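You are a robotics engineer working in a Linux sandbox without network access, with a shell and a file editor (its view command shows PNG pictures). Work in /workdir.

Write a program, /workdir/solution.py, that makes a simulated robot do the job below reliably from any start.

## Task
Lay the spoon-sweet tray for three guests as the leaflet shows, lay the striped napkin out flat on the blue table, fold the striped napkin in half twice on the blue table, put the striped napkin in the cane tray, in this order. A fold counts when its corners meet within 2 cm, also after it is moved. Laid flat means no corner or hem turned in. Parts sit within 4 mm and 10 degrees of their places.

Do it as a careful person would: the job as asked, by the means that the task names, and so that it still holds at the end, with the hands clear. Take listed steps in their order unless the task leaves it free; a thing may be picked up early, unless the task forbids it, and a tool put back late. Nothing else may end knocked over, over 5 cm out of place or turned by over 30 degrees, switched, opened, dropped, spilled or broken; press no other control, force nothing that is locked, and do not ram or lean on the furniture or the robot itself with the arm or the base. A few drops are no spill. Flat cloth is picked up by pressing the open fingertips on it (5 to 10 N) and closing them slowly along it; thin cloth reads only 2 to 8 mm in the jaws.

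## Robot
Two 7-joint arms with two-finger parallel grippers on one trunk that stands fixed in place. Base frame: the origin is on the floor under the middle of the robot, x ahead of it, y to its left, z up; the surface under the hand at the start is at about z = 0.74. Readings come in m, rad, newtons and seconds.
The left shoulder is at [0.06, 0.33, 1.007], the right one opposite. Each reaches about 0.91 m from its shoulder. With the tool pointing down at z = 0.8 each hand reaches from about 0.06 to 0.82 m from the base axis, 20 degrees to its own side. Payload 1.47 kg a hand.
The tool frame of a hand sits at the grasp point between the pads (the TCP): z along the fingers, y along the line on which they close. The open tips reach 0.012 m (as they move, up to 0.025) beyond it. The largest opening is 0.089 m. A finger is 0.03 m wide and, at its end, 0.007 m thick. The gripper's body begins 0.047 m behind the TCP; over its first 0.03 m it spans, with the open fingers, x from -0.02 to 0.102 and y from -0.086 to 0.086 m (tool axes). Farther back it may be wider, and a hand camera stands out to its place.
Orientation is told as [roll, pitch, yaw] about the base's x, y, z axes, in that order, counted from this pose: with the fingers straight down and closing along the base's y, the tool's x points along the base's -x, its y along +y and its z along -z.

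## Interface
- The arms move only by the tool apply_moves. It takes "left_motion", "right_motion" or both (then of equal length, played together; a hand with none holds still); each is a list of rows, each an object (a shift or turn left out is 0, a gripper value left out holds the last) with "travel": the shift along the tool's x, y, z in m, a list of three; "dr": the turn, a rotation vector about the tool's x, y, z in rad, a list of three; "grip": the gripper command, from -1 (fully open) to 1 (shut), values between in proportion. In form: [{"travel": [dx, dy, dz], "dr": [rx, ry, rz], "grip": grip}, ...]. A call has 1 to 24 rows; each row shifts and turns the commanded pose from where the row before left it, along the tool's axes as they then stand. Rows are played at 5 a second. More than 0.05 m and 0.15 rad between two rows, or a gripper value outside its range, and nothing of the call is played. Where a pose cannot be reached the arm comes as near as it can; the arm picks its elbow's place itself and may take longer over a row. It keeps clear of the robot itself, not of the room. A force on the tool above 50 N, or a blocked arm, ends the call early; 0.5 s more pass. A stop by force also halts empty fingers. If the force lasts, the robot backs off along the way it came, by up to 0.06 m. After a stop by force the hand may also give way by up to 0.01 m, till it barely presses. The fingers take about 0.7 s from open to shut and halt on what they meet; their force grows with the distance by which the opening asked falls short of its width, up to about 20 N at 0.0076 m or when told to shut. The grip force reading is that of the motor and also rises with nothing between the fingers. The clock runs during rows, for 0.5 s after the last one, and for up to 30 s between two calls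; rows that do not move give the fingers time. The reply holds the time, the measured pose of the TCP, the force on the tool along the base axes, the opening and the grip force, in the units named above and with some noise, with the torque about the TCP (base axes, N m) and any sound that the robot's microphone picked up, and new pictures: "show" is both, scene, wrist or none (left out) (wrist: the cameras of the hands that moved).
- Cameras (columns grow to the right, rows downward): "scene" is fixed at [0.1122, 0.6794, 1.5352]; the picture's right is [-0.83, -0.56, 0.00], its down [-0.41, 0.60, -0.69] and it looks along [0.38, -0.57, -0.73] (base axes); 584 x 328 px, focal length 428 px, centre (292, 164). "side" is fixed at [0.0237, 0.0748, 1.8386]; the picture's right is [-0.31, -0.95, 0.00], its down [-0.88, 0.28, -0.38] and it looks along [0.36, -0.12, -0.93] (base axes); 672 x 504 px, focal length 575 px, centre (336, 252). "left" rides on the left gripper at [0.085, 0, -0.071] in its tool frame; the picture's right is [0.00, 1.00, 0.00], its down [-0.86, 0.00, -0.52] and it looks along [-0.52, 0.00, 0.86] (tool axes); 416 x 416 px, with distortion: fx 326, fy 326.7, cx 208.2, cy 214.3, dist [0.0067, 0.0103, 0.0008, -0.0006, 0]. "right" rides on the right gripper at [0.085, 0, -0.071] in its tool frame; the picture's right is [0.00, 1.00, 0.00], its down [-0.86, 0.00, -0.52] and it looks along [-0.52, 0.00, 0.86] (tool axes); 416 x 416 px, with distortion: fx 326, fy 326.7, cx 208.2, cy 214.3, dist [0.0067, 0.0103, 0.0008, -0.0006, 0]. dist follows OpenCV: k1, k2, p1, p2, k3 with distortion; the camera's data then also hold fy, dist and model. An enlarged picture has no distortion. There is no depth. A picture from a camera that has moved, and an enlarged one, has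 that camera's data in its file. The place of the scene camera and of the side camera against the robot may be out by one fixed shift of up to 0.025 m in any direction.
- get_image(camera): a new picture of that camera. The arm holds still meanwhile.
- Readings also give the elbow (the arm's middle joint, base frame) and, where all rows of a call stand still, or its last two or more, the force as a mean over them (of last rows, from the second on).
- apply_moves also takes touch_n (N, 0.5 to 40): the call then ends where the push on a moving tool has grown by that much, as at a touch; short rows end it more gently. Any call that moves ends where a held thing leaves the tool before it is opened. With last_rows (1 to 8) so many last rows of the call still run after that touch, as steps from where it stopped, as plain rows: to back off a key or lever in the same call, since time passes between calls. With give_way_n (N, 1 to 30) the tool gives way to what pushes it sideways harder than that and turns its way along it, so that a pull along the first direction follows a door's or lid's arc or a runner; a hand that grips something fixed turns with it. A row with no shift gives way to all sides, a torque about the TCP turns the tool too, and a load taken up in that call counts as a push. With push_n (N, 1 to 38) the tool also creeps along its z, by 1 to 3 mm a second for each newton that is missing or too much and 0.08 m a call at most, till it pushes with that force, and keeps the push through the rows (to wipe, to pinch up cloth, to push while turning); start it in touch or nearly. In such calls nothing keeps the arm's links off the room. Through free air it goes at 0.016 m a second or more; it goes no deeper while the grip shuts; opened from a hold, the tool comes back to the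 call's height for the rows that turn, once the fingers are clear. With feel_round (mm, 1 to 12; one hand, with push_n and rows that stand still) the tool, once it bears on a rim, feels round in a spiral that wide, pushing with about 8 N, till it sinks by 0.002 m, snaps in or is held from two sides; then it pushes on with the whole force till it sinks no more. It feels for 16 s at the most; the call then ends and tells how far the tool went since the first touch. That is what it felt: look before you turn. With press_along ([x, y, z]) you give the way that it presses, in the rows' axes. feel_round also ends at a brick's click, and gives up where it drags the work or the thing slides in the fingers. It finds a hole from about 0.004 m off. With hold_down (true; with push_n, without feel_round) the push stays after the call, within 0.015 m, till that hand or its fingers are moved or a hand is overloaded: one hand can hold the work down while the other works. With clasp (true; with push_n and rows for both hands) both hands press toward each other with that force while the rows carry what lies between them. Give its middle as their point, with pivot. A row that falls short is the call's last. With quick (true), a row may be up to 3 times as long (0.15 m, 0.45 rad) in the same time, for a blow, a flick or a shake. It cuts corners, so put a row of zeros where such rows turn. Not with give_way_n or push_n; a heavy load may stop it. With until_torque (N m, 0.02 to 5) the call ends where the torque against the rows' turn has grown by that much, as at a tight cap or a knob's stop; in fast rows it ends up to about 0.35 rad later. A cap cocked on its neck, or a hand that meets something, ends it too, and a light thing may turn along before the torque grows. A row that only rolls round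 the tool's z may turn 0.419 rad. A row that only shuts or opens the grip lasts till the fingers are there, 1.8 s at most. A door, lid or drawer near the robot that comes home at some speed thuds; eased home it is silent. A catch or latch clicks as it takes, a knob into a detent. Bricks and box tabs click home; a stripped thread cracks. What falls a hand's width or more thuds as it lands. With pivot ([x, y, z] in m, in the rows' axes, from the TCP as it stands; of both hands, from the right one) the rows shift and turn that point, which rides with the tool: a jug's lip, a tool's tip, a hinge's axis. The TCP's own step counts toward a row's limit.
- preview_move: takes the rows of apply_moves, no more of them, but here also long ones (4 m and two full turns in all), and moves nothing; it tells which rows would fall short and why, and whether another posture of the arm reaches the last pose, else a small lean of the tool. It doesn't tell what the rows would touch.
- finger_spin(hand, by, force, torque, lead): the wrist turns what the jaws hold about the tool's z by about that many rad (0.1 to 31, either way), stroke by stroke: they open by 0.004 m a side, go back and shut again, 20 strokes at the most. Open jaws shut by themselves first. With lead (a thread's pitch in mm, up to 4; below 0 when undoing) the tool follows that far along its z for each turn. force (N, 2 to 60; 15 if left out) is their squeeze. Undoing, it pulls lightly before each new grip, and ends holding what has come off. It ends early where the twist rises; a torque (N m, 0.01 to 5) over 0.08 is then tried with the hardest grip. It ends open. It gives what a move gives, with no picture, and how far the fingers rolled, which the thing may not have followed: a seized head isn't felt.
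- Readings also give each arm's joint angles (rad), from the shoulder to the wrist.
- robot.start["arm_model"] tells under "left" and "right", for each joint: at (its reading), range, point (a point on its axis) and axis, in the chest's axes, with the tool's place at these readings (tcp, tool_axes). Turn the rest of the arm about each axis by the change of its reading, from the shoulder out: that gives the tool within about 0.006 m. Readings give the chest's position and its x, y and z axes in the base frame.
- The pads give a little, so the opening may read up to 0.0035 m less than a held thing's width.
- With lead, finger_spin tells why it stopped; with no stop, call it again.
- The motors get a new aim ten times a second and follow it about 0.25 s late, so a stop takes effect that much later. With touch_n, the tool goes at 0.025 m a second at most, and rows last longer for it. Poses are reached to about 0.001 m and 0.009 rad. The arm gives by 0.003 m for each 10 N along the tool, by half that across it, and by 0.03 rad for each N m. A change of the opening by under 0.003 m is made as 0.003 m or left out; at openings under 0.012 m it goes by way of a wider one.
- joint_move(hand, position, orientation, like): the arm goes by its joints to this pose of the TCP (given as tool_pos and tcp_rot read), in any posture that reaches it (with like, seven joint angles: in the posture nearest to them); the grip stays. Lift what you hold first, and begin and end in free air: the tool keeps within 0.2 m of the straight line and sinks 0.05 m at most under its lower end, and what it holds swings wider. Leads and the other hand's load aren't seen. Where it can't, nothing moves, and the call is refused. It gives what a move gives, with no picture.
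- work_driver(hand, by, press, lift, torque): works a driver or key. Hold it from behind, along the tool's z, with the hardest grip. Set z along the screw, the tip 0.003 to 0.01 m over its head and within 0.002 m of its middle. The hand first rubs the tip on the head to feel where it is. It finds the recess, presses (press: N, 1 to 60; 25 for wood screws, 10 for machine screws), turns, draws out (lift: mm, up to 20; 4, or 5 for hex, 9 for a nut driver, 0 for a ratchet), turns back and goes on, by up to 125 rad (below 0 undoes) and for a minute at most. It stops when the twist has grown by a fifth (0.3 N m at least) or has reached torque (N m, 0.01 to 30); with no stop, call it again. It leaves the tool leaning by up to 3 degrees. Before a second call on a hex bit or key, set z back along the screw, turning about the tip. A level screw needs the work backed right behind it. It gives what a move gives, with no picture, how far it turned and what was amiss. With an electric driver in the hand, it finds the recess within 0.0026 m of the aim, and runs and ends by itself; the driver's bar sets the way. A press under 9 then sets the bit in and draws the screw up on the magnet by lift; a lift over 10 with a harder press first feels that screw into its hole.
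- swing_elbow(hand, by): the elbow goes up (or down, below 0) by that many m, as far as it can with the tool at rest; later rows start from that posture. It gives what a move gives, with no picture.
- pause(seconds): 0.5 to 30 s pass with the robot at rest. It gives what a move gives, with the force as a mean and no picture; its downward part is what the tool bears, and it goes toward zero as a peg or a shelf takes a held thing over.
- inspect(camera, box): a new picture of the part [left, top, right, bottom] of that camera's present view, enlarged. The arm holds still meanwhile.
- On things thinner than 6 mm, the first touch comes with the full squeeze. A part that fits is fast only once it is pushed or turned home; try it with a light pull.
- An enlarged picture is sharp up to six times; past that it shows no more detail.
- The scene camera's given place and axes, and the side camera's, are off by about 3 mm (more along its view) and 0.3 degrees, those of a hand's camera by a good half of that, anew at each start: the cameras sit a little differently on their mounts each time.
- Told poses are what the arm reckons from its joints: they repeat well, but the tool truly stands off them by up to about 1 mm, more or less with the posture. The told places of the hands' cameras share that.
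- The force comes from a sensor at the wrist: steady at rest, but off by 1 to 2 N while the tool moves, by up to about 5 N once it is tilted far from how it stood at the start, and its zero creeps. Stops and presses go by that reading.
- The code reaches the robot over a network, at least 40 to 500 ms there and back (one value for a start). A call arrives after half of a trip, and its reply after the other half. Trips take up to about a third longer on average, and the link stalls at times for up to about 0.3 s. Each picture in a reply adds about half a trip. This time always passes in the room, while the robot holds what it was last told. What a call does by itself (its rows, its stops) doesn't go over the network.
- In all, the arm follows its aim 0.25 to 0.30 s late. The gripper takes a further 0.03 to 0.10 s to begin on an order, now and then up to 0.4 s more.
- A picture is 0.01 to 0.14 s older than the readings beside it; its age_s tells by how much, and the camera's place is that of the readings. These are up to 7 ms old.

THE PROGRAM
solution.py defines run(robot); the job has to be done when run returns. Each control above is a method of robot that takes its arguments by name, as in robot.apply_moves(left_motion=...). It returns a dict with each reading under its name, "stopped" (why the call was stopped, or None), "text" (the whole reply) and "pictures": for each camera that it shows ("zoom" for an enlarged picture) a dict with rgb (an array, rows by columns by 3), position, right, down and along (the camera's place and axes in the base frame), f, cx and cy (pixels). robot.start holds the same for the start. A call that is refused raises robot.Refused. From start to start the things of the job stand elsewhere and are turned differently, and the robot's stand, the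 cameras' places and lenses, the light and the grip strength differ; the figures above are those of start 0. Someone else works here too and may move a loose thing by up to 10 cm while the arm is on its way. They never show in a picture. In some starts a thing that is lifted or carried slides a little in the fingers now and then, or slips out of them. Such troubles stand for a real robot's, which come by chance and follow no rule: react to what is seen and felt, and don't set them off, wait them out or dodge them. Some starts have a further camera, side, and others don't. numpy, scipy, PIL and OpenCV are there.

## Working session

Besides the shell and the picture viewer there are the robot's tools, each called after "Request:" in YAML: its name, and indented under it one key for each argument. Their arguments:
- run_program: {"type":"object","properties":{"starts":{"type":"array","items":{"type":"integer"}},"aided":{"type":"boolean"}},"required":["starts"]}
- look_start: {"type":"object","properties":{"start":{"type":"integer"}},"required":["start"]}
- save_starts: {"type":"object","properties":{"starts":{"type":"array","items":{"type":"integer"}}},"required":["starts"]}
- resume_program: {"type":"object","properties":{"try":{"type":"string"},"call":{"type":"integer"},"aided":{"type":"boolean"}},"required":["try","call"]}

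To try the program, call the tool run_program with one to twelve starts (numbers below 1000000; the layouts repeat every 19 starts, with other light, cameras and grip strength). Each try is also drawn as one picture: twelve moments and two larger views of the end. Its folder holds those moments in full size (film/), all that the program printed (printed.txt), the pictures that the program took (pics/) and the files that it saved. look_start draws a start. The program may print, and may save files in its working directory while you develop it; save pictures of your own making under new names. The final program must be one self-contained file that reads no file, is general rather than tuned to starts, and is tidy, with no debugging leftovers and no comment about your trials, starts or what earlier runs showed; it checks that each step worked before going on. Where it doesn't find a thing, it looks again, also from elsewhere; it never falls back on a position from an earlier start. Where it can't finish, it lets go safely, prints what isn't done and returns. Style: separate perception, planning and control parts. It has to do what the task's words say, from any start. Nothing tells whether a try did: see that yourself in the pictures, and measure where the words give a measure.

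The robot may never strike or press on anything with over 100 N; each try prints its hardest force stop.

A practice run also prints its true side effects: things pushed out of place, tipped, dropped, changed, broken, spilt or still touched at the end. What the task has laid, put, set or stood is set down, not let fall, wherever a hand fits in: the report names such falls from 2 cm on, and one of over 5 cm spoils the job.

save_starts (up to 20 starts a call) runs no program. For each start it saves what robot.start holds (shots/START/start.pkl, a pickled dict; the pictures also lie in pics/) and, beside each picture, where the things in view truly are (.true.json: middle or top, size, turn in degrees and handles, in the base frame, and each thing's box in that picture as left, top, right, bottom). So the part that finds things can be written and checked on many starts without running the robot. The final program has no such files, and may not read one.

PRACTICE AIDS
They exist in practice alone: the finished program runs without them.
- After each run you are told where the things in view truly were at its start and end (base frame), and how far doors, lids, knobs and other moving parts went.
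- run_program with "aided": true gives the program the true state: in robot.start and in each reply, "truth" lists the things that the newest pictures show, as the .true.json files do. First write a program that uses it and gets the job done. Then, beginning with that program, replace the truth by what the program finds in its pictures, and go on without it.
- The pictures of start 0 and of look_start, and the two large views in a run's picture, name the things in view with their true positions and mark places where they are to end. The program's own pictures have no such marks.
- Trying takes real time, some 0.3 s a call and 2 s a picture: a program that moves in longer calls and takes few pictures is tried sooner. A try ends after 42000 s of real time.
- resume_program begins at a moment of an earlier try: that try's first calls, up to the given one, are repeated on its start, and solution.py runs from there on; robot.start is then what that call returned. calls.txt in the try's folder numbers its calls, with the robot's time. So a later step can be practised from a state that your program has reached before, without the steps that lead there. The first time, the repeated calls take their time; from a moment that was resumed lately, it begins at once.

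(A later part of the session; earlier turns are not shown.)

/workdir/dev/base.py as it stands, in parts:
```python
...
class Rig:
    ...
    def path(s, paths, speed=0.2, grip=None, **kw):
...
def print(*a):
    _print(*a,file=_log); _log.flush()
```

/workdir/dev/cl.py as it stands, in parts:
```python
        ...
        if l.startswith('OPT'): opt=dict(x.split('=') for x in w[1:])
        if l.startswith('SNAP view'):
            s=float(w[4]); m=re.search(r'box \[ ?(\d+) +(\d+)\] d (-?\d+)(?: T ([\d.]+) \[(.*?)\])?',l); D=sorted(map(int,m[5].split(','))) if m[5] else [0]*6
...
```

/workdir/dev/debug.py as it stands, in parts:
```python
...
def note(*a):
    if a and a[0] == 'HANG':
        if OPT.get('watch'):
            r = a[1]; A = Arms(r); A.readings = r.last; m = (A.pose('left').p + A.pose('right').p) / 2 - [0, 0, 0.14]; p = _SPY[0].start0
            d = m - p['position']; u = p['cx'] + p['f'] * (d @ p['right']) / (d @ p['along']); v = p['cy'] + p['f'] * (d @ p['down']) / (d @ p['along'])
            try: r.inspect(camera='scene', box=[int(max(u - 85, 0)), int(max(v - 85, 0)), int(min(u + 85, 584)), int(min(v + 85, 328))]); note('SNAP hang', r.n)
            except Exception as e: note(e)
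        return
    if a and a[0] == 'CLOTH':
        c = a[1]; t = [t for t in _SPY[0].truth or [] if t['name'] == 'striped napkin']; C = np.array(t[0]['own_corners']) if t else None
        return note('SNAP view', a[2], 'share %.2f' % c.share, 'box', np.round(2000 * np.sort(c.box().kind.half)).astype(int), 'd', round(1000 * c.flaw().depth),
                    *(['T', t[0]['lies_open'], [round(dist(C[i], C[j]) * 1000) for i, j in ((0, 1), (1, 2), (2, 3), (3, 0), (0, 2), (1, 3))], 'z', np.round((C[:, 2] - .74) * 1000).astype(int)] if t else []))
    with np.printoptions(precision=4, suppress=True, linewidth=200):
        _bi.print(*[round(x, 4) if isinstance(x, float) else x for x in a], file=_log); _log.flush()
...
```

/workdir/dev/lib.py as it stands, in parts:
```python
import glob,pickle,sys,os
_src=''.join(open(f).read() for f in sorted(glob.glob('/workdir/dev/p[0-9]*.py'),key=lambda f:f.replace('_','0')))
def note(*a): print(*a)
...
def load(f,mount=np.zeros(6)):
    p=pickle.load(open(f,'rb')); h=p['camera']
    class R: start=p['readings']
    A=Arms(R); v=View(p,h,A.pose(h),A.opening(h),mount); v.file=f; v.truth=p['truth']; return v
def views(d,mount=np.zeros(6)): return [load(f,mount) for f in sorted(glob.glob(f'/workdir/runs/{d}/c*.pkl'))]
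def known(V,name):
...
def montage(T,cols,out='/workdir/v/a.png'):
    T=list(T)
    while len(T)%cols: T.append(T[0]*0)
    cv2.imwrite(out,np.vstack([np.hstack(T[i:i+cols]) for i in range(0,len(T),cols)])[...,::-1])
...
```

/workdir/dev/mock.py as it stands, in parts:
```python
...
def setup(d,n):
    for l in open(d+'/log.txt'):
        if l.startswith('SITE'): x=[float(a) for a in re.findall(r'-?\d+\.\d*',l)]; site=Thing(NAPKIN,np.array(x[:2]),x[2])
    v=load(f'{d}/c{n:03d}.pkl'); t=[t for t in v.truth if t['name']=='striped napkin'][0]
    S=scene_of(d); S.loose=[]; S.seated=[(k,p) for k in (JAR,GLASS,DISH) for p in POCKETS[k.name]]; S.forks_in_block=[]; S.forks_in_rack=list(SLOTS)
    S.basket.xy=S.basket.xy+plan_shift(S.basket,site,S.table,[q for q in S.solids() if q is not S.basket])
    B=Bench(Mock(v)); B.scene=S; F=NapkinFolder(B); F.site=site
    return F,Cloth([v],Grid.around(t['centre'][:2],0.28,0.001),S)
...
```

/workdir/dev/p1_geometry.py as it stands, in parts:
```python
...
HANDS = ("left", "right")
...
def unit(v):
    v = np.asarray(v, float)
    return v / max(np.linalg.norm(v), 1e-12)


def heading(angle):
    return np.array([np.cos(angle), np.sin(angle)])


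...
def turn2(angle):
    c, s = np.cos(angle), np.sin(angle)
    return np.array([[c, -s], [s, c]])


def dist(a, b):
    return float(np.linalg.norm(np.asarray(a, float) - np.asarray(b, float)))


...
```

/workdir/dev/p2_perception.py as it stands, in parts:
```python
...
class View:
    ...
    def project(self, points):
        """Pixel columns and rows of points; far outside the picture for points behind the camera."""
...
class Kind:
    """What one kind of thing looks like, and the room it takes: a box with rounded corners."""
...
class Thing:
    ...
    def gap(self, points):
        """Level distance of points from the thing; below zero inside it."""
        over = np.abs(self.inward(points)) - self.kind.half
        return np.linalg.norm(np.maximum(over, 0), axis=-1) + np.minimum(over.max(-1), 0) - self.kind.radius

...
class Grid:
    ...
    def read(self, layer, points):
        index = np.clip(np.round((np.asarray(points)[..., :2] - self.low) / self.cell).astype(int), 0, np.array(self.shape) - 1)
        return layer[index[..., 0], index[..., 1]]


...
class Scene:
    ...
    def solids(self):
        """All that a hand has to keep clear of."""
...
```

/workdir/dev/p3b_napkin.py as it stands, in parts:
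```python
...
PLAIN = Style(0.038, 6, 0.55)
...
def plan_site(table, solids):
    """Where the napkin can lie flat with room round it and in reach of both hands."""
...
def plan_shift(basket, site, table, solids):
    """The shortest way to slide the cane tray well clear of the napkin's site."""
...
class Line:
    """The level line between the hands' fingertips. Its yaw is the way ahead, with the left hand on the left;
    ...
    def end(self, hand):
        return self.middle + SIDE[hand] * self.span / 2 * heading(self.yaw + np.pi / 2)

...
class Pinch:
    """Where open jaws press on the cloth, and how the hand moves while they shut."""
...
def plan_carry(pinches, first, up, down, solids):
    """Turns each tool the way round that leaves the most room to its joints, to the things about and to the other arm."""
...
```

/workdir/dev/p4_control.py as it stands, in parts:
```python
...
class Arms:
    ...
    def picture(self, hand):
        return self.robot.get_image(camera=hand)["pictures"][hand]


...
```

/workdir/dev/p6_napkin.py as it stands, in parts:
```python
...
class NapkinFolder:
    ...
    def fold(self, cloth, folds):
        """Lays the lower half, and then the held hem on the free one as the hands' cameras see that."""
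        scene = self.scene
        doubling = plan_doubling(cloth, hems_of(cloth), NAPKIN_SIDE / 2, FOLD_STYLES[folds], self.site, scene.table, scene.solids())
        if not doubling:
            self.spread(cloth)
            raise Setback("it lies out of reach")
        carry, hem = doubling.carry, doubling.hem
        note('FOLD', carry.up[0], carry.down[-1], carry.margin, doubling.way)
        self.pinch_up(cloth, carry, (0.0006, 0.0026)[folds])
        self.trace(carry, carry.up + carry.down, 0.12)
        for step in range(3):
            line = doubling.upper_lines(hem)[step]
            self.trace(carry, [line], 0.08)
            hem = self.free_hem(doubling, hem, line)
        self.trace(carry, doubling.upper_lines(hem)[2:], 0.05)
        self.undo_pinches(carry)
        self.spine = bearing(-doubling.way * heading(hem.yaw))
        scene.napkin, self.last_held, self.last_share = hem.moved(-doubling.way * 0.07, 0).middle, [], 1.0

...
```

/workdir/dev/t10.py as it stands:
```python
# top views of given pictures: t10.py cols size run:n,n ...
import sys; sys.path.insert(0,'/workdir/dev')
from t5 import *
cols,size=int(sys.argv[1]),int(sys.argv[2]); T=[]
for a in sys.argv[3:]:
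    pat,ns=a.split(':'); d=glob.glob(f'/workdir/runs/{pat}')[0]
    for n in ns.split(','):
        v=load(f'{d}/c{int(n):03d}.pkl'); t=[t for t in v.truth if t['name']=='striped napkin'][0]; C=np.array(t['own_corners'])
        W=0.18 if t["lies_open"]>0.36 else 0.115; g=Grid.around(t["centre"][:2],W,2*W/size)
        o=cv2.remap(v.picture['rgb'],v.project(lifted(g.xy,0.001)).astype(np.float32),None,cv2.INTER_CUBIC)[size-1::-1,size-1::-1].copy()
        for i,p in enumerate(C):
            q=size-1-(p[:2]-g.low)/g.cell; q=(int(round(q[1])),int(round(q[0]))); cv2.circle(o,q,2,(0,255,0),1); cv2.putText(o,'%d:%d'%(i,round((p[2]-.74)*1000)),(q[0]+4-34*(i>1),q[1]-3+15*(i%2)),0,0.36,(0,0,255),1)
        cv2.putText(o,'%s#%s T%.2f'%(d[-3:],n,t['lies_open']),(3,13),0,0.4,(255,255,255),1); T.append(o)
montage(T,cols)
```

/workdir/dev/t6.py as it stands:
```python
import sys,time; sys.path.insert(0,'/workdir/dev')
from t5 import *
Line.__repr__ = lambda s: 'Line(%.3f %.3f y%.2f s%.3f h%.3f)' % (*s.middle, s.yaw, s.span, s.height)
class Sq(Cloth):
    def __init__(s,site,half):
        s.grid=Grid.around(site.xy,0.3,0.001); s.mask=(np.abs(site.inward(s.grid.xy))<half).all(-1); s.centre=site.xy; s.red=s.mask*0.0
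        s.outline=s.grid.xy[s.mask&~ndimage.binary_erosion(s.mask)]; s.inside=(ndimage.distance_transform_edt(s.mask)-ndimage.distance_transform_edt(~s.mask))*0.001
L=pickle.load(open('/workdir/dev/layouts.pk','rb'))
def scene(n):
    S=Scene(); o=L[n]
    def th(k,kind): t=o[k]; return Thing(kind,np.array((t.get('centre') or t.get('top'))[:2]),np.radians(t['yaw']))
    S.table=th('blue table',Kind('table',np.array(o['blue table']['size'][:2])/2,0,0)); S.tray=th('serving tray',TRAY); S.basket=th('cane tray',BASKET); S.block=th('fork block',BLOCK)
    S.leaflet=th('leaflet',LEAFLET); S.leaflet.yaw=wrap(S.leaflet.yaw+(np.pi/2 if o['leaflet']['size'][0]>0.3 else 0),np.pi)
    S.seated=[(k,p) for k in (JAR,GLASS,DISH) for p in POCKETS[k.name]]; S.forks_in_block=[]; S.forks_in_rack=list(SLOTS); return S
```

View /workdir/v/a.png

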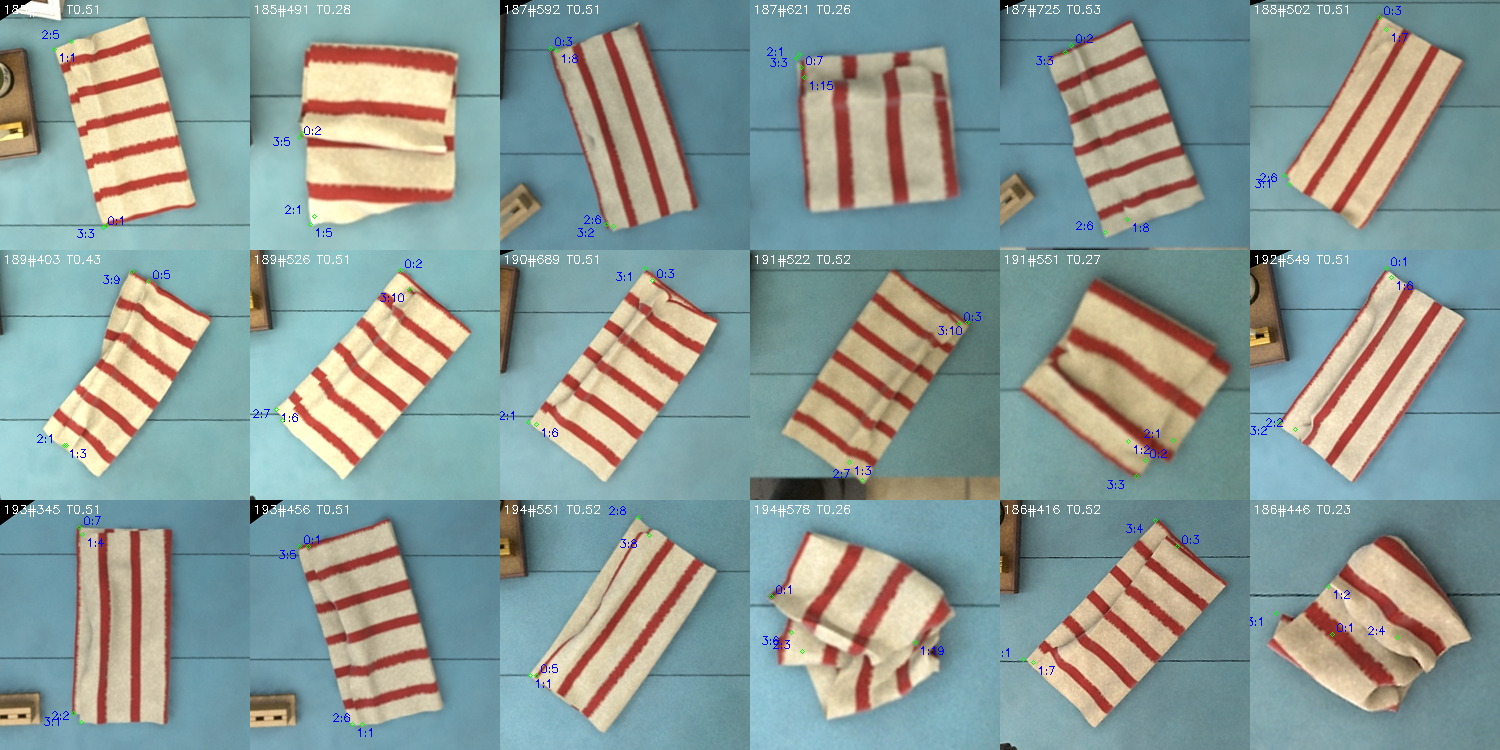

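```bash
cd /workdir/dev; cat > t23.py <<'E'
# folds: corners along the way of the fold (mm; 0 = free corner at the end) at each look and after release
import sys,re; sys.path.insert(0,'/workdir/dev')
from lib import *
def corners(v): 
    t=[t for t in v.truth or [] if t['name']=='striped napkin']
    return np.array(t[0]['own_corners']) if t else None
for d in sorted(glob.glob('/workdir/runs/'+sys.argv[1])):
    L=open(d+'/log.txt').read().split('\n'); i=0
    for i,l in enumerate(L):
        if l.startswith('OPT'): opt=l[4:].replace('0.0','')
        if l.startswith('SNAP view'): n0=int(l.split()[2]); sh=float(l.split()[4])
        if not l.startswith('FOLD') or (sh>0.8)!=(sys.argv[2]=='1'): continue
        way=float(l.split()[-1]); pics=[]; pin=''
        for m in L[i+1:]:
            if m.startswith('SETBACK'): pics=None; break
            if m.startswith('PINCH'): pin='/'.join(m.split()[1:3])
            k=re.match(r'  #(\d+) pic (\w+) look<(\w+)',m)
            if k and k[3]=='free_hem': pics.append(int(k[1]))
            if k and k[3]=='view': pics.append(int(k[1])); break
        if not pics or len(pics)<7: continue
        V=[load(f'{d}/c{n:03d}.pkl') for n in pics]; C=[corners(v) for v in V]
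        tip={v.hand:v.tool.p+0.025*v.tool.R[:,2] for v in V[4:6]}; ax=way*turn2(-np.pi/2)@unit((tip['left']-tip['right'])[:2]); ay=turn2(np.pi/2)@ax
        C0=corners(load(f'{d}/c{n0:03d}.pkl')); first=next(c for c in C if c is not None); held=np.argsort(-first[:,2])[:2]; free=[k for k in range(4) if k not in held]
        s='%s#%d %s %s'%(d[-3:],n0,opt[:-15],pin)
        if sys.argv[2]=='1':
            for h in held:
                f=min(free,key=lambda k:abs((C[-1][k]-C[-1][h])[:2]@ay)); hand=min(tip,key=lambda a:dist(tip[a],first[h]) ); o=C[-1][f][:2]; c=C[5] if C[5] is not None else C[4]
                s+=' | tip %3.0f,%3.0f held %3.0f,%3.0f z%2.0f free %3.0f > %3.0f,%3.0f'%(*(1000*np.array([ax,ay])@(tip[hand][:2]-o)),*(1000*np.array([ax,ay])@(c[h][:2]-o)),1000*(c[h][2]-tip[hand][2]),1000*(c[f][:2]-o)@ax,*(1000*np.array([ax,ay])@(C[-1][h][:2]-o)))
        else:
            o=(tip['left']+tip['right'])[:2]/2
            for c in (first,C[5],C[-1]):
                if c is not None: s+=' |'+' '.join('%.0f,%.0f,%.0f'%(*(1000*np.array([ax,ay])@(p[:2]-o)),1000*(p[2]-.74)) for p in c)
        print(s)
E
python3 t23.py '033*' 1; python3 t23.py '033*' 2
```

```text
185#430 lag=35 sag l1.5/r1.9 | tip -47,-12 held -40, -2 z-12 free  -8 >  -5, -3 | tip -56,  9 held -53,  0 z-14 free -10 > -27, -5
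186#387 lag=2 sag= l2.4/r2.4 | tip -91,-11 held -83, -8 z-9 free -16 > -14, -6 | tip -67, 15 held -62,  8 z-15 free   4 > -49, 10
187#563 lag=35 sag l1.9/r2.6 | tip -49, 17 held -36,  9 z-8 free -11 >  -8,  6 | tip -51,  8 held -43, 10 z-7 free -12 >  -9,  6
187#699 lag=35 sag l1.9/r1.9 | tip -30, 13 held -29, -1 z-1 free -17 > -11, -6 | tip -82, -0 held -73, -3 z-8 free -14 > -37, -4
188#391 lag=35 sag= l1.9/r1.9 | tip -62,  9 held -53,  4 z-10 free -14 > -15,  5 | tip -39, -4 held -40,  5 z-14 free   4 > -51,  0
188#475 lag=2 sag= l1.9/r6.7 | tip -89, 12 held -77, 16 z-4 free -18 > -17,  9 | tip -84,  4 held -77, 13 z-11 free -14 > -12,  8
189#376 lag=35 sag= l2.0/r2.4 | tip -50,  8 held -51,  6 z 6 free -12 > -27,  1 | tip  -4,  2 held  -3,  5 z 2 free   1 >   3,  2
189#499 lag=2 sag= l2.0/r2.4 | tip -75,  6 held -75,  8 z 9 free -10 > -27, 12 | tip -80, -2 held -70,  2 z-8 free -16 > -16,  7
190#663 lag=35 sag l2.1/r2.1 | tip -46, 13 held -39,  5 z-12 free  -1 > -19,  8 | tip -57,-13 held -49, -3 z-12 free -12 > -12, -4
191#495 lag=35 sa l1.9/r1.9 | tip -42,-13 held -39, -4 z-14 free  -8 >  -8, -8 | tip -76, 10 held -77, -1 z-15 free -26 > -32,  8
192#519 lag=2 sag= l2.4/r2.4 | tip -81, 18 held -70,  9 z-7 free -15 > -13,  7 | tip -104, -2 held -99,  7 z-12 free -34 > -25, -3
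192#667 lag=2 sag l2.1/r2.4 | tip -79,  6 held -67, -2 z-6 free -17 >  -9, -1 | tip -63, -5 held -59,  2 z-14 free   0 > -51,  1
193#316 lag=35 sag= l2.3/r2.3 | tip -56, -1 held -48, 14 z-12 free -11 > -12, 13 | tip -48, 16 held -42, 11 z-13 free -11 >  -5, 10
193#430 lag=2 sag l2.0/r2.0 | tip -52, -6 held -47,  3 z-13 free -11 > -14,  4 | tip -62, 11 held -54,  2 z-13 free -16 > -13,  3
194#522 lag=35 sag l2.0/r2.5 | tip -67, 15 held -66, 12 z-1 free -18 > -29, 11 | tip -52, -6 held -43, -1 z-11 free  -8 >  -8, -5
185#460 lag=2 sag l2.8/r4.3 |-55,-38,73 63,-55,5 57,-51,1 -62,-32,86 |7,-70,8 81,-50,5 74,-46,1 1,-64,22 |13,-69,2 93,-56,5 85,-53,1 9,-66,5
186#416 lag=2 sag l4.5/r3.5 |41,-16,1 -48,-55,88 -21,38,27 72,-61,1 |43,-17,1 0,-49,21 -5,31,8 69,-64,1 |58,-25,1 22,-51,2 30,28,4 69,-79,1
187#592 lag=35 sag= l3.5/r3.2 |-63,71,71 -72,62,84 44,62,1 45,59,5 |8,67,5 1,57,19 45,62,1 45,59,5 |38,60,7 29,58,15 48,64,1 51,60,3
191#522 lag=2 sag l7.2/r2.9 |27,54,5 -77,29,71 -71,64,60 40,62,1 |31,56,3 3,39,16 1,73,3 47,62,1 |34,55,2 27,34,2 5,68,1 51,56,3
194#551 lag=35 sa l3.6/r8.1 |-86,-24,73 -51,102,33 32,7,8 13,-12,8 |0,-58,18 -17,83,23 52,-4,6 39,-21,7 |33,-60,1 15,79,19 67,-12,3 55,-29,6
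```

```bash
cd /workdir/dev; for r in 031 032; do python3 cl.py "$r*" | grep -o "FOLD[^|]*| #[0-9]* [^ ]*" | sed 's/FOLD([^)]*)//; s/| #[0-9]*/>/' | tr '\n' ';' | cut -c1-2300; echo; done; sed -n '/^def plan_fold/,/^def plan_stow/p' old/v32/p3b_napkin.py | head -50
```

```text
 44/7:2.0/2.0 > 53e10[143,283]d4; 5/20:3.2/3.6 > 30E32[146,165]d10; 44/7:3.2/2.0 > 54e39[150,280]d6; 44/7:2.0/2.0 > 53e10[140,285]d3; 44/7:2.0/2.0 > 53e9[142,286]d4; 44/7:2.0/2.0 > 53e15[141,283]d6; 44/7:2.0/2.0 > 53e7[143,278]d4; 5/20:3.1/2.8 > 29E43[141,166]d11; 44/7:1.9/1.9 > 54e8[142,282]d3; 5/20:2.9/3.1 > 26E31[142,145]d6; 44/7:1.9/1.9 > 53e6[141,282]d2; 5/20:2.9/3.1 > 29E36[145,169]d9; 44/7:2.0/2.0 > 53e16[140,289]d14; 44/7:1.9/1.9 > 53e8[142,286]d5; 44/7:1.9/1.9 > 53e6[146,275]d4; 5/20:3.2/9.0 > 28E45[154,158]d9; 44/7:1.9/1.9 > 53e5[142,279]d2; 5/28:77.5/75.9 t:lost > 39; 44/7:1.9/1.9 > 52e3[141,277]d6; 5/20:3.2/1.9 > 27E15[143,144]d5; 44/7:2.0/2.0 > 53e20[142,281]d3; 5/20:2.3/10.1 > 32E79[157,182]d8; 44/7:2.0/2.0 > 52e5[142,280]d5; 44/20:2.0/2.0 > 28E22[144,153]d6;

def plan_fold(cloth, style, site, table, solids, tilt):
    """Both hands pinch up the ends of a middle line, let the halves hang together, and draw them onto the table:
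    on the left of the site, where both hands reach, and turned so that they can take the next middle line."""
    corners, options, best = cloth.corners(), [], None
    middles = (corners + np.roll(corners, -1, 0)) / 2
    for k in range(4):
        first, length = Line.between(middles[k], middles[k - 2]), dist(middles[k - 1], middles[k - 3]) / 2
        if first.span < 2.4 * length and abs(wrap(first.yaw - site.yaw)) < 2.2:
            first.span -= 0.016 if first.span > 0.75 * NAPKIN_SIDE else 0.008
            if plan_carry(fold_pinches(first, style), first, [], [], solids).margin > -0.005:
                options += [(first, length, *choice) for choice in itertools.product(
                    np.linspace(-1.75, 1.75, 15), (-1, 1), (0.06, 0.1, 0.02), (1.0, 0.7))]
    for first, length, swing, way, aside, part in sorted(options, key=lambda o: abs(o[2]) + 8 * (1 - o[5]) + 10 * abs(o[4] - 0.06)):
        half = Thing(Kind("napkin", (length / 2, first.span / 2 + 0.008), 0.0, 0.0), site.outward((0, aside)), first.yaw + swing)
        margin = min(-table.gap(half.corners()).max() - 0.005, *(solid.gap(half.corners()).min() - 0.01 for solid in solids))
        if first.span > 0.75 * NAPKIN_SIDE and margin > 0:
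            lines = [Line(half.xy, half.yaw + turn, length - 0.008) for turn in (-np.pi / 2, np.pi / 2)]
            margin = max(plan_carry(fold_pinches(line, style), line, [], [], solids).margin for line in lines) - 0.005
        if best and margin < min(best.margin, 0.01):
            continue
        hanging, raised = length - style.opening / 2, replace(first, height=0.1)
        last = Line(half.outward((way * (hanging - length / 2), 0)), half.yaw, first.span - 0.003, 0.008, -way * tilt * part)
        down = drape(last, way, hanging, OPT["run"], OPT["glide"])
        carry = plan_carry(fold_pinches(first, style), first, [raised] + hoist(raised, down[0])[1::2], down, solids)
        carry.margin = min(carry.margin, margin)
        if best is None or carry.margin > best.margin:
            best = carry
        if best.margin > 0.008:
            break
    return best


def plan_stowing(cloth, spine, basket, solids):Traceback (most recent call last):
  File "/workdir/dev/cl.py", line 12, in <module>
    s=float(w[4]); m=re.search(r'box \[ ?(\d+) +(\d+)\] d (-?\d+)(?: T ([\d.]+) \[(.*?)\])?',l); D=sorted(map(int,m[5].split(','))) if m[5] else [0]*6
                                                                                                                                       ~^^^
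TypeError: 'NoneType' object is not subscriptable
```

```bash
cd /workdir/dev; python3 cl.py '032*' | python3 -c "
import sys,re
A=[]
for l in sys.stdin:
    if not l.strip(): continue
    n=re.findall(r'#(\d+) 5\d[^|]*FOLD[^|]*\| #(\d+) \d+E',l)
    for a,b in n: A.append('032_start%s:%s,%s'%(l[:3],a,b))
print(' '.join(A))" > /tmp/a; cat /tmp/a; python3 t10.py 6 250 $(cat /tmp/a)
```

```text
032_start172:422,439 032_start173:590,607 032_start174:585,599 032_start174:707,722 032_start176:499,513 032_start179:727,741 032_start183:353,367 032_start183:552,567
```

View /workdir/v/a.png

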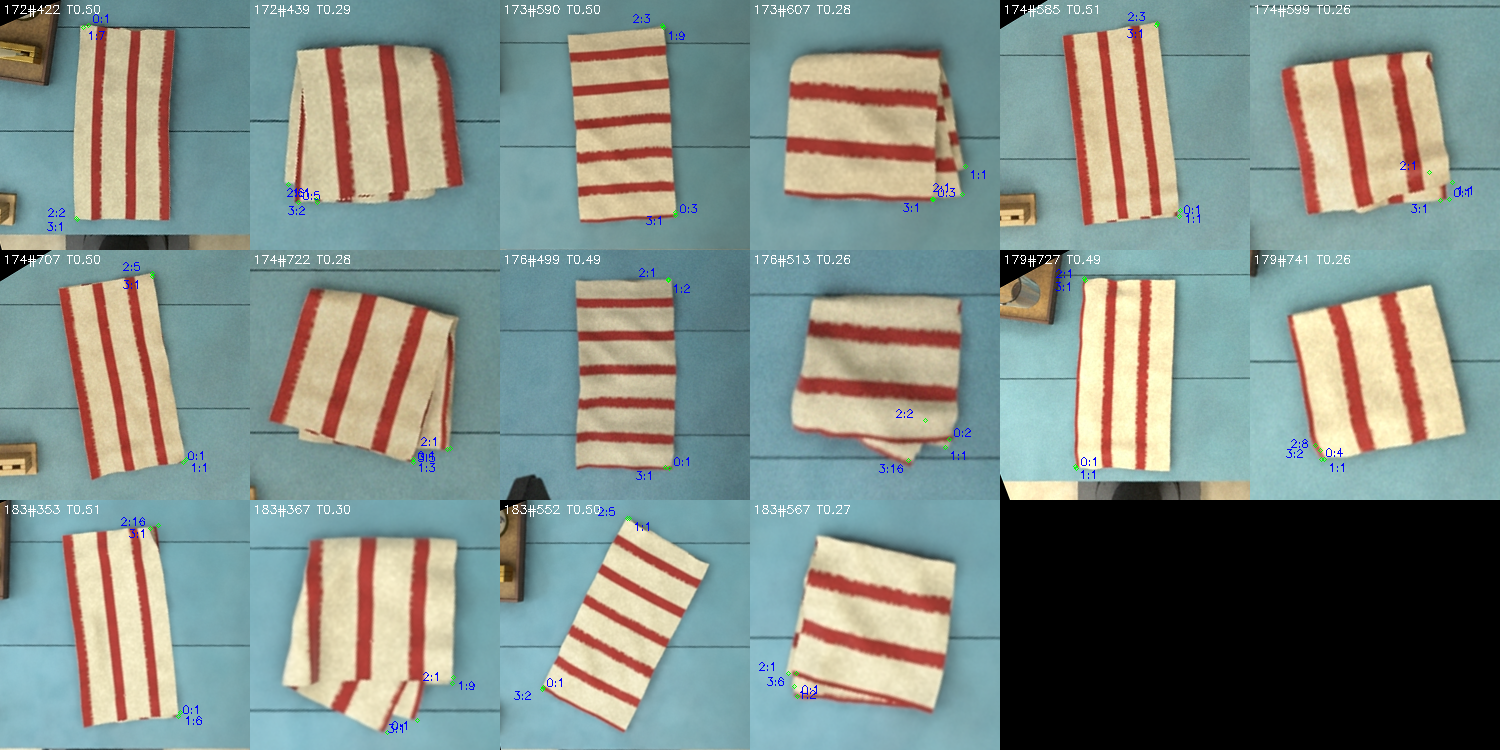

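```bash
cd /workdir/dev; cat > t24.py <<'E'
import sys,re; sys.path.insert(0,'/workdir/dev')
from lib import *
T=[]
for a in sys.argv[1:]:
    s,n0=a.split(':'); d=glob.glob('/workdir/runs/'+s)[0]; k=0
    for f in sorted(glob.glob(d+'/c*.pkl'),key=lambda f:int(f.split('/c')[-1][:-4])):
        if int(f.split('/c')[-1][:-4])>int(n0) and k<6:
            v=load(f)
            if 'free_hem' in v.picture['chain']:
                k+=1; o=v.picture['rgb'].copy()
                for t in v.truth:
                    if t['name']=='striped napkin':
                        for i,u in enumerate(v.project(np.array(t['own_corners']))): cv2.circle(o,tuple(u.round().astype(int).tolist()),4,(0,255,0),1)
                T.append(cv2.resize(o,(240,240),interpolation=cv2.INTER_AREA))
montage(T,6)
E
python3 t24.py 033_start186:387 033_start185:460 033_start187:592 033_start194:551
```

```text
(no output)
```

View /workdir/v/a.png

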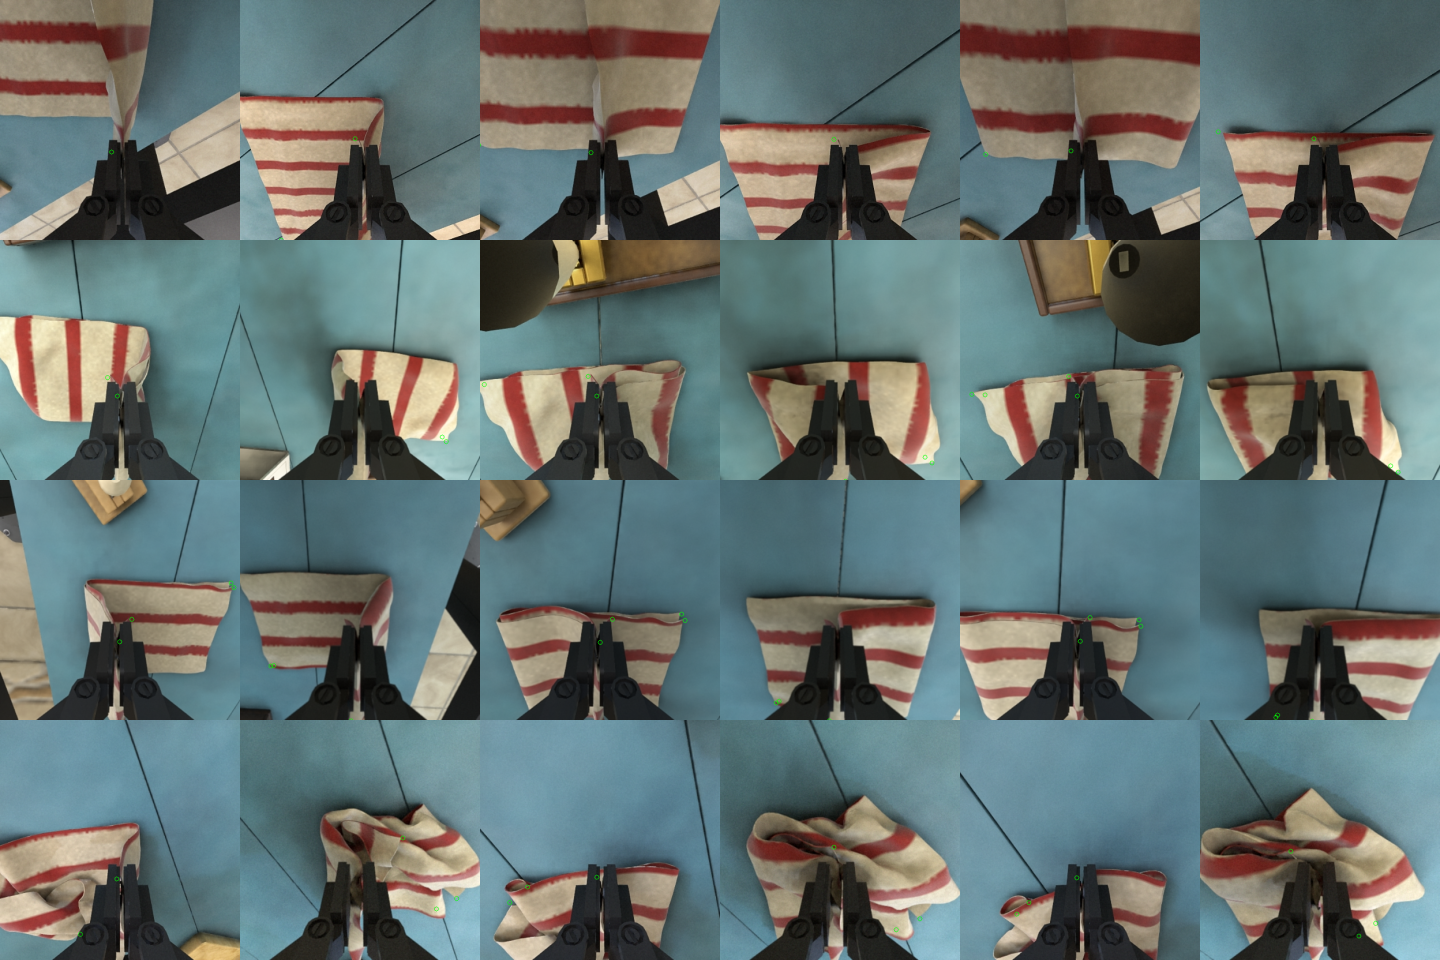

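```bash
cd /workdir/dev; cat > t25.py <<'E'
import sys; sys.path.insert(0,'/workdir/dev')
from t6 import *
for n in range(19):
    S=scene(n); others=[t for t in S.solids() if t is not S.basket]; site=plan_site(S.table,others); sh=plan_shift(S.basket,site,S.table,others); S.basket.xy=S.basket.xy+sh
    edge=S.table.corners()[:,0].min(); out=[]
    for span in (0.127,0.255):
        best=[]
        for y in np.arange(-0.3,0.11,0.05):
            L=[Line(np.array([edge+dx,y]),0.0,span,h) for dx,h in ((-0.03,0.15),(-0.03,0.035),(0.05,0.035),(0.16,0.035))]
            c=plan_carry({h:Pinch(L[-1].end(h),heading(0),PLAIN) for h in HANDS},L[-1],[],L,S.solids())
            G=Thing(Kind('n',(0.08,span/2+0.01),0,0),np.array([edge+0.08,y])).corners()
            best.append('%4.0f'%(1000*min(c.margin,min(s.gap(G).min() for s in S.solids()))))
        out.append(''.join(best))
    print('%2d edge %.2f site %.2f %.2f block %.2f %.2f'%(n,edge,*site.xy,*S.block.xy),' |'.join(out))
E
OMP_NUM_THREADS=1 python3 t25.py
```

```text
 0 edge 0.24 site 0.45 -0.24 block 0.35 0.07   -9  -7  -4 -13 -20  -0  -8 -32 -20 |  21  20  19  14  -8  -8   7  21  15
 1 edge 0.34 site 0.50 -0.14 block 0.37 0.12   -9  10  13  13  13  13   7   7   7 | -15 -10  23  30  18   7   7   7  31
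 2 edge 0.29 site 0.47 -0.19 block 0.38 0.13   -1   2   6   2  13  13  10  -1  -6 | -16  25  21  25  15  -1  -1  -6 -14
 3 edge 0.29 site 0.49 -0.07 block 0.36 0.14  -18 -11   6   2  13  13  13   7   6 | -49 -26 -16   4  25  11   7   6  -4
 4 edge 0.34 site 0.50 -0.16 block 0.37 0.07   -3  10  13  13  13   7   7   7   7 | -16  11  30  30   7   7   7  31  31
 5 edge 0.19 site 0.45 -0.24 block 0.23 0.07  -34 -16 -32 -45 -50 -11   1 -40 -42 | -15  16  17  17   7   7   6  16  17
 6 edge 0.34 site 0.52 -0.20 block 0.40 0.14   -3  10  13  13   6  -7  -8  -9 -15 |   5  31  30   2  -7 -13 -11 -16 -18
 7 edge 0.34 site 0.52 -0.14 block 0.39 0.05   -3  10  13  13  11   6 -29 -55 -21 | -50 -11  30  20   4 -43 -56 -16  20
 8 edge 0.34 site 0.50 -0.10 block 0.39 0.24  -32   8  13  13  13  13  13  13  13 | -31 -40  -2  30  31  19  15   7   7
 9 edge 0.19 site 0.43 -0.27 block 0.34 0.01  -34 -16 -32 -45 -50 -14   1 -40 -42 | -15  16  17 -15 -12   1   7  15 -15
10 edge 0.19 site 0.45 -0.24 block 0.33 0.14  -34 -16 -32 -45 -50 -11   1 -40 -42 | -15  16  17  17  17   4 -15 -11  17
11 edge 0.19 site 0.42 -0.29 block 0.28 -0.04  -34 -16 -32 -45 -50 -11   1 -40 -42 | -15  16   6  -7  10   9  11   7  -4
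12 edge 0.29 site 0.48 -0.16 block 0.33 0.13   -1   2   6   2  13  13  10   7   7 | -52  -8  21  25  22   7   7   6  24
13 edge 0.19 site 0.40 -0.31 block 0.25 -0.09  -34 -16 -32 -45 -50 -11   1 -40 -42 | -15   7   7  10   9   4  -0  -3   7
14 edge 0.19 site 0.49 -0.11 block 0.24 0.15  -34 -16 -32 -45 -50 -11   1 -40 -42 | -75 -42   4  17  17  13   6   2  17
15 edge 0.34 site 0.54 -0.29 block 0.41 0.02   -3  10  13  13   7   7   7   7   7 |  31  31  30   7   7   9  31  31   7
16 edge 0.29 site 0.48 -0.16 block 0.35 0.03   -1   2   6   2  13   7   7   7   7 | -16  16  21   7   7   7  28  26   7
17 edge 0.19 site 0.44 -0.25 block 0.25 0.04  -34 -16 -32 -45 -50 -11   1 -40 -42 | -15  16  17   7   7   7  11  16   8
18 edge 0.29 site 0.50 -0.32 block 0.33 0.05   -1   2   6   2  13   7   7   9   7 |  26  25  21  18   7   7  25  26  23
```

```bash
cd /workdir/dev/old/v32; sed -n '/^class Line/,/^def hoist/p;/^def drape/,/^@dataclass/p;/^def fold_pinches/,/^def plan_fold/p;/^def fingertips_at/,/^@dataclass/p' p3b_napkin.py; sed -n '/    def fold(/,/    def stow/p;/^OPT/p' p6_napkin.py; grep -n "FOLD_STYLES =" p3b_napkin.py
```

```text
def fingertips_at(hand, xy, height, yaw, lean=(0.0, 0.0)):
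    """The pose with the shut fingertips at a point, leaning along the arm as far as its reach asks for."""
    out, best = unit(xy - SHOULDER[hand][:2]), None
    for extra in sorted(np.linspace(-0.7, 0.7, 15), key=abs) if height > 0.03 else (0.0,):
        pose = Pose([0, 0, 0], yaw, lean + extra * out)
        pose = pose.at(lifted(xy, height) - TIP_LENGTH * pose.R[:, 2])
        margin = reach_margin(hand, pose)
        if best is None or margin > best[0]:
            best = margin, pose
        if margin > 0.02:
            break
    return best[1]


@dataclass
class Line:
    """The level line between the hands' fingertips. Its yaw is the way ahead, with the left hand on the left;
    `tilt` leans the fingers that way. A line without span is one hand's place."""
    middle: np.ndarray
    yaw: float
    span: float
    height: float = 0.0
    tilt: float = 0.0

    @staticmethod
    def between(left, right):
        return Line((left + right) / 2, bearing(left - right) - np.pi / 2, dist(left, right))

    def end(self, hand):
        return self.middle + SIDE[hand] * self.span / 2 * heading(self.yaw + np.pi / 2)

    def pose(self, hand, turn):
        return fingertips_at(hand, self.end(hand), self.height, self.yaw + turn, self.tilt * heading(self.yaw))


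def hoist(first, last):
def drape(last, way, length, run, glide=0.05):
    """Lines along which cloth of a length, hanging from the hands, is drawn onto the table in the way ahead (1)
    or back (-1). It is moving that way before its lower edge touches, and is then drawn on by `run`."""
    steps = [(length + run - 0.015 + glide, length + 0.014, 0.0), (length + run - 0.015, length - 0.008, 0.1),
             (0.035, 0.035, 1.0), (0.0, last.height + 0.012, 1.0), (0.0, last.height, 1.0)]
    return [Line(last.middle - way * back * heading(last.yaw), last.yaw, last.span, height, part * last.tilt)
            for back, height, part in steps]


@dataclass
def fold_pinches(line, style):
    return {hand: Pinch(line.end(hand), heading(line.yaw), style) for hand in HANDS}


def plan_fold(cloth, style, site, table, solids, tilt):
OPT = dict(tilt=0.5, rounds=22, run=0.02, glide=0.05, brake=2.5, draw=14, again=False)
    def fold(self, cloth, style):
        arms, carry = self.arms, plan_fold(cloth, style, self.site, self.scene.table, self.scene.solids(), OPT['tilt'])
        if not carry:
            self.spread(cloth)
            raise Setback("it lies out of reach")
        note('FOLD', carry.up[0], carry.down[-1], carry.margin)
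        self.pinch_up(cloth, carry)
        self.trace(carry, carry.up + carry.down, 0.12)
        arms.set_opening(HANDS, 0.014, rows=3)
        arms.follow({hand: [pose.at(pose.p - 0.035 * pose.R[:, 2]), pose.at(pose.p - 0.05 * pose.R[:, 2] + 0.06 * UP)]
                     for hand, pose in zip(HANDS, map(arms.pose, HANDS))}, speed=0.1)
        self.spine = bearing(carry.down[-1].middle - carry.down[0].middle)
        self.scene.napkin, self.last_held, self.last_share, self.smoothings = self.site.xy, [], 1.0, 0

    def stow(self, cloth):
22:FOLD_STYLES = [Style(0.044, 7), Style(0.05, 20)]
```

```bash
cd /workdir/dev; cat > t26.py <<'E'
# fork probes: sighted foot (x y), true centre in the tool, then for each probe the offset and depth; slot estimate's error in tool axes
import sys,re; sys.path.insert(0,'/workdir/dev')
from lib import *
for d in sorted(glob.glob('/workdir/runs/'+sys.argv[1])):
    kind=None; out=''; k=0
    for l in open(d+'/log.txt'):
        if l.startswith('TRAY DONE'): break
        if l.startswith('PLAN'):
            kind=l.split()[1]; k=0
            if kind=='fork': out+='\n   %s t%s '%(re.search(r"hand='(\w)",l)[1],re.search(r'tilt=([-\d.]+)',l)[1])
        if kind!='fork' or k>2: continue
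        m=re.match(r'  #(\d+) pic (\w+) look<sight',l)
        if m:
            n=int(m[1]); v=load(f'{d}/c{n:03d}.pkl'); F=[t for t in v.truth if t['name']=='sweet fork']
            if F: f=max(F,key=lambda t:t['centre'][2]); c=(np.array(f['centre'])-v.tool.p)@v.tool.R*1000; out+=' #%d c[%.1f %.1f]t%d'%(n,*c[:2],f.get('tilt',0))
        if l.startswith('TINES'): k+=1; out+=' s[%s %s]'%tuple('%.1f'%float(x) for x in re.findall(r'-?\d+\.\d*',l)[:2])
        if l.startswith('   align'): out+=' a[%.1f %.1f]%.1f'%tuple(float(x) for x in re.findall(r'-?\d+\.\d*',l)[:3])
        if l.startswith('DOWN'): out+=' %.0f'%(1000*float(l.split()[-1]))
    print(d[-3:],out)
E
python3 t26.py '033_start1[89][4589013]' | cut -c1-250;  python3 t26.py '033_start201' | cut -c1-250
```

```text
184 
   r t0.0  #199 c[-1.8 0.0]t0 s[2.2 7.3] a[1.8 4.8]1.0 42 42 42 #214 c[-2.6 -0.3]t0 s[10.2 7.3] a[-0.2 0.4]1.0 42 42 42 42 42 #239 c[-2.3 -0.3]t0 s[10.2 5.9]
   r t0.0  #342 c[-2.3 -0.4]t1 s[4.8 7.2] a[-1.2 -0.2]1.0 42 42 42 #364 c[-2.2 0.5]t1 s[10.2 7.2] a[0.1 1.1]1.0 42 42 42 42 42 #391 c[-2.0 -0.6]t1 s[-3.6 -0.7]
   l t0.0  #416 c[-1.6 0.1]t0 s[-0.8 -0.8] a[2.0 -0.3]1.0 15
   l t0.0  #441 c[-2.0 0.1]t0 s[-0.6 -1.2] a[0.1 -0.2]0.8 16
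185 
   r t0.0  #233 c[0.7 0.4]t0 s[-10.6 0.0] a[-1.3 -1.5]1.0 42 42 42 #253 c[0.7 -0.0]t0 s[-0.6 -0.1] a[-0.3 -0.0]1.0 16
   l t0.0  #272 c[-0.3 0.1]t0 s[-0.8 -1.1] a[1.4 1.6]1.0 16
   l t0.0  #296 c[0.1 -0.2]t1 s[-1.2 -0.9] a[0.3 -0.4]0.8 16
188 
   l t0.0  #226 c[-1.7 -0.4]t0 s[-1.0 1.3] a[-0.4 0.2]1.0 16
   l t0.0  #252 c[0.1 0.6]t1 s[10.2 -4.4] a[0.2 0.2]1.0 48 42 37
   l t0.0  #286 c[-0.6 -0.3]t0 s[-0.4 1.2] a[-0.4 -0.2]0.8 16
189 
   l t0.0  #193 c[-1.5 0.6]t0 s[-1.0 -0.6] a[-0.8 0.2]1.0 42 42 42 #215 c[-1.9 -0.3]t0 s[-2.4 1.5] a[-0.1 -0.0]1.0 16
   l t0.0  #235 c[-1.2 -0.4]t0 s[-0.8 0.5] a[-0.0 -0.0]1.0 16
   r t0.0  #270 c[-3.1 -0.3]t1 s[-2.8 -0.6] a[0.8 1.1]0.7 42 42 16
190 
   l t0.0  #469 c[-1.9 -0.3]t0 s[1.6 7.5] a[0.3 -0.3]1.0 42 42 42 #495 c[-1.2 0.3]t0 s[-2.2 -1.7] a[-0.1 0.1]1.0 16
   l t0.0  #518 c[-1.1 0.5]t0 s[-1.6 -1.1] a[-0.0 -0.0]1.0 16
   l t0.0  #542 c[-0.0 0.2]t0 s[-0.2 -0.9] a[0.1 -0.1]0.8 16
191 
   l t0.0  #193 c[-1.3 -0.3]t1 s[-0.8 0.8] a[-0.8 0.2]1.0 16
   l t0.0  #215 c[-0.3 0.4]t0 s[-0.8 -0.9] a[-0.0 0.0]1.0 42 42 42 #241 c[-0.7 -0.0]t0 s[-0.4 1.9] a[0.3 -0.2]1.0 16
   l t0.0  #263 c[0.3 0.0]t0 s[0.0 1.2] a[-0.3 -0.1]0.8 16
193 
   l t0.0  #174 c[-0.9 0.0]t0 s[-1.6 -0.5] a[-0.2 -0.4]1.0 16
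   l t0.0  #197 c[-1.7 0.1]t0 s[-1.0 -0.4] a[0.2 0.3]1.0 16
   l t0.0  #214 c[-0.5 -0.6]t0 s[10.0 7.7] a[0.1 -0.1]0.9 48 36
194 
   r t0.0  #232 c[-1.2 -0.4]t0 s[-1.6 0.8] a[0.1 -0.1]1.0 42 42 42 #255 c[-1.4 -0.2]t0 s[-2.4 -0.9] a[-0.0 0.1]1.0 16
   r t0.0  #275 c[-1.0 0.7]t1 s[-1.4 -0.2] a[-0.0 -0.3]1.0 41 42 42 #290 c[-1.2 0.4]t1 s[-1.8 -0.1] a[-0.1 0.1]1.0 42 42 42 42 42 #320 c[-1.1 -0.2]t1 s[-3.2 -0.7]
   l t0.0  #341 c[-1.8 0.1]t0 s[-0.6 -0.7] a[2.6 0.0]0.9 42 42 42 #360 c[-1.2 0.3]t0 s[-1.6 1.0] a[0.1 -0.3]0.8 16
201 
   l t0.0  #194 c[-0.4 0.1]t0 s[-0.8 -3.2] a[-2.8 0.3]1.0 42 41 42 #211 c[-0.5 -0.0]t0 s[-2.2 1.2] a[0.4 0.5]1.0 16
   l t0.0  #234 c[-0.6 0.8]t0 s[-1.0 -1.0] a[0.1 -0.5]1.0 42 42 42 #248 c[-2.8 0.4]t0 s[-3.8 0.5] a[-0.4 0.7]1.0 42 42 42 42 42 #276 c[-2.5 -0.0]t0 s[-3.4 0.6]
   l t0.0  #318 c[-1.6 0.4]t0 s[2.2 -7.2] a[0.5 -0.8]0.9 42 42 42 #340 c[-1.5 0.7]t1 s[-3.0 1.2] a[0.1 0.8]0.8 16
```

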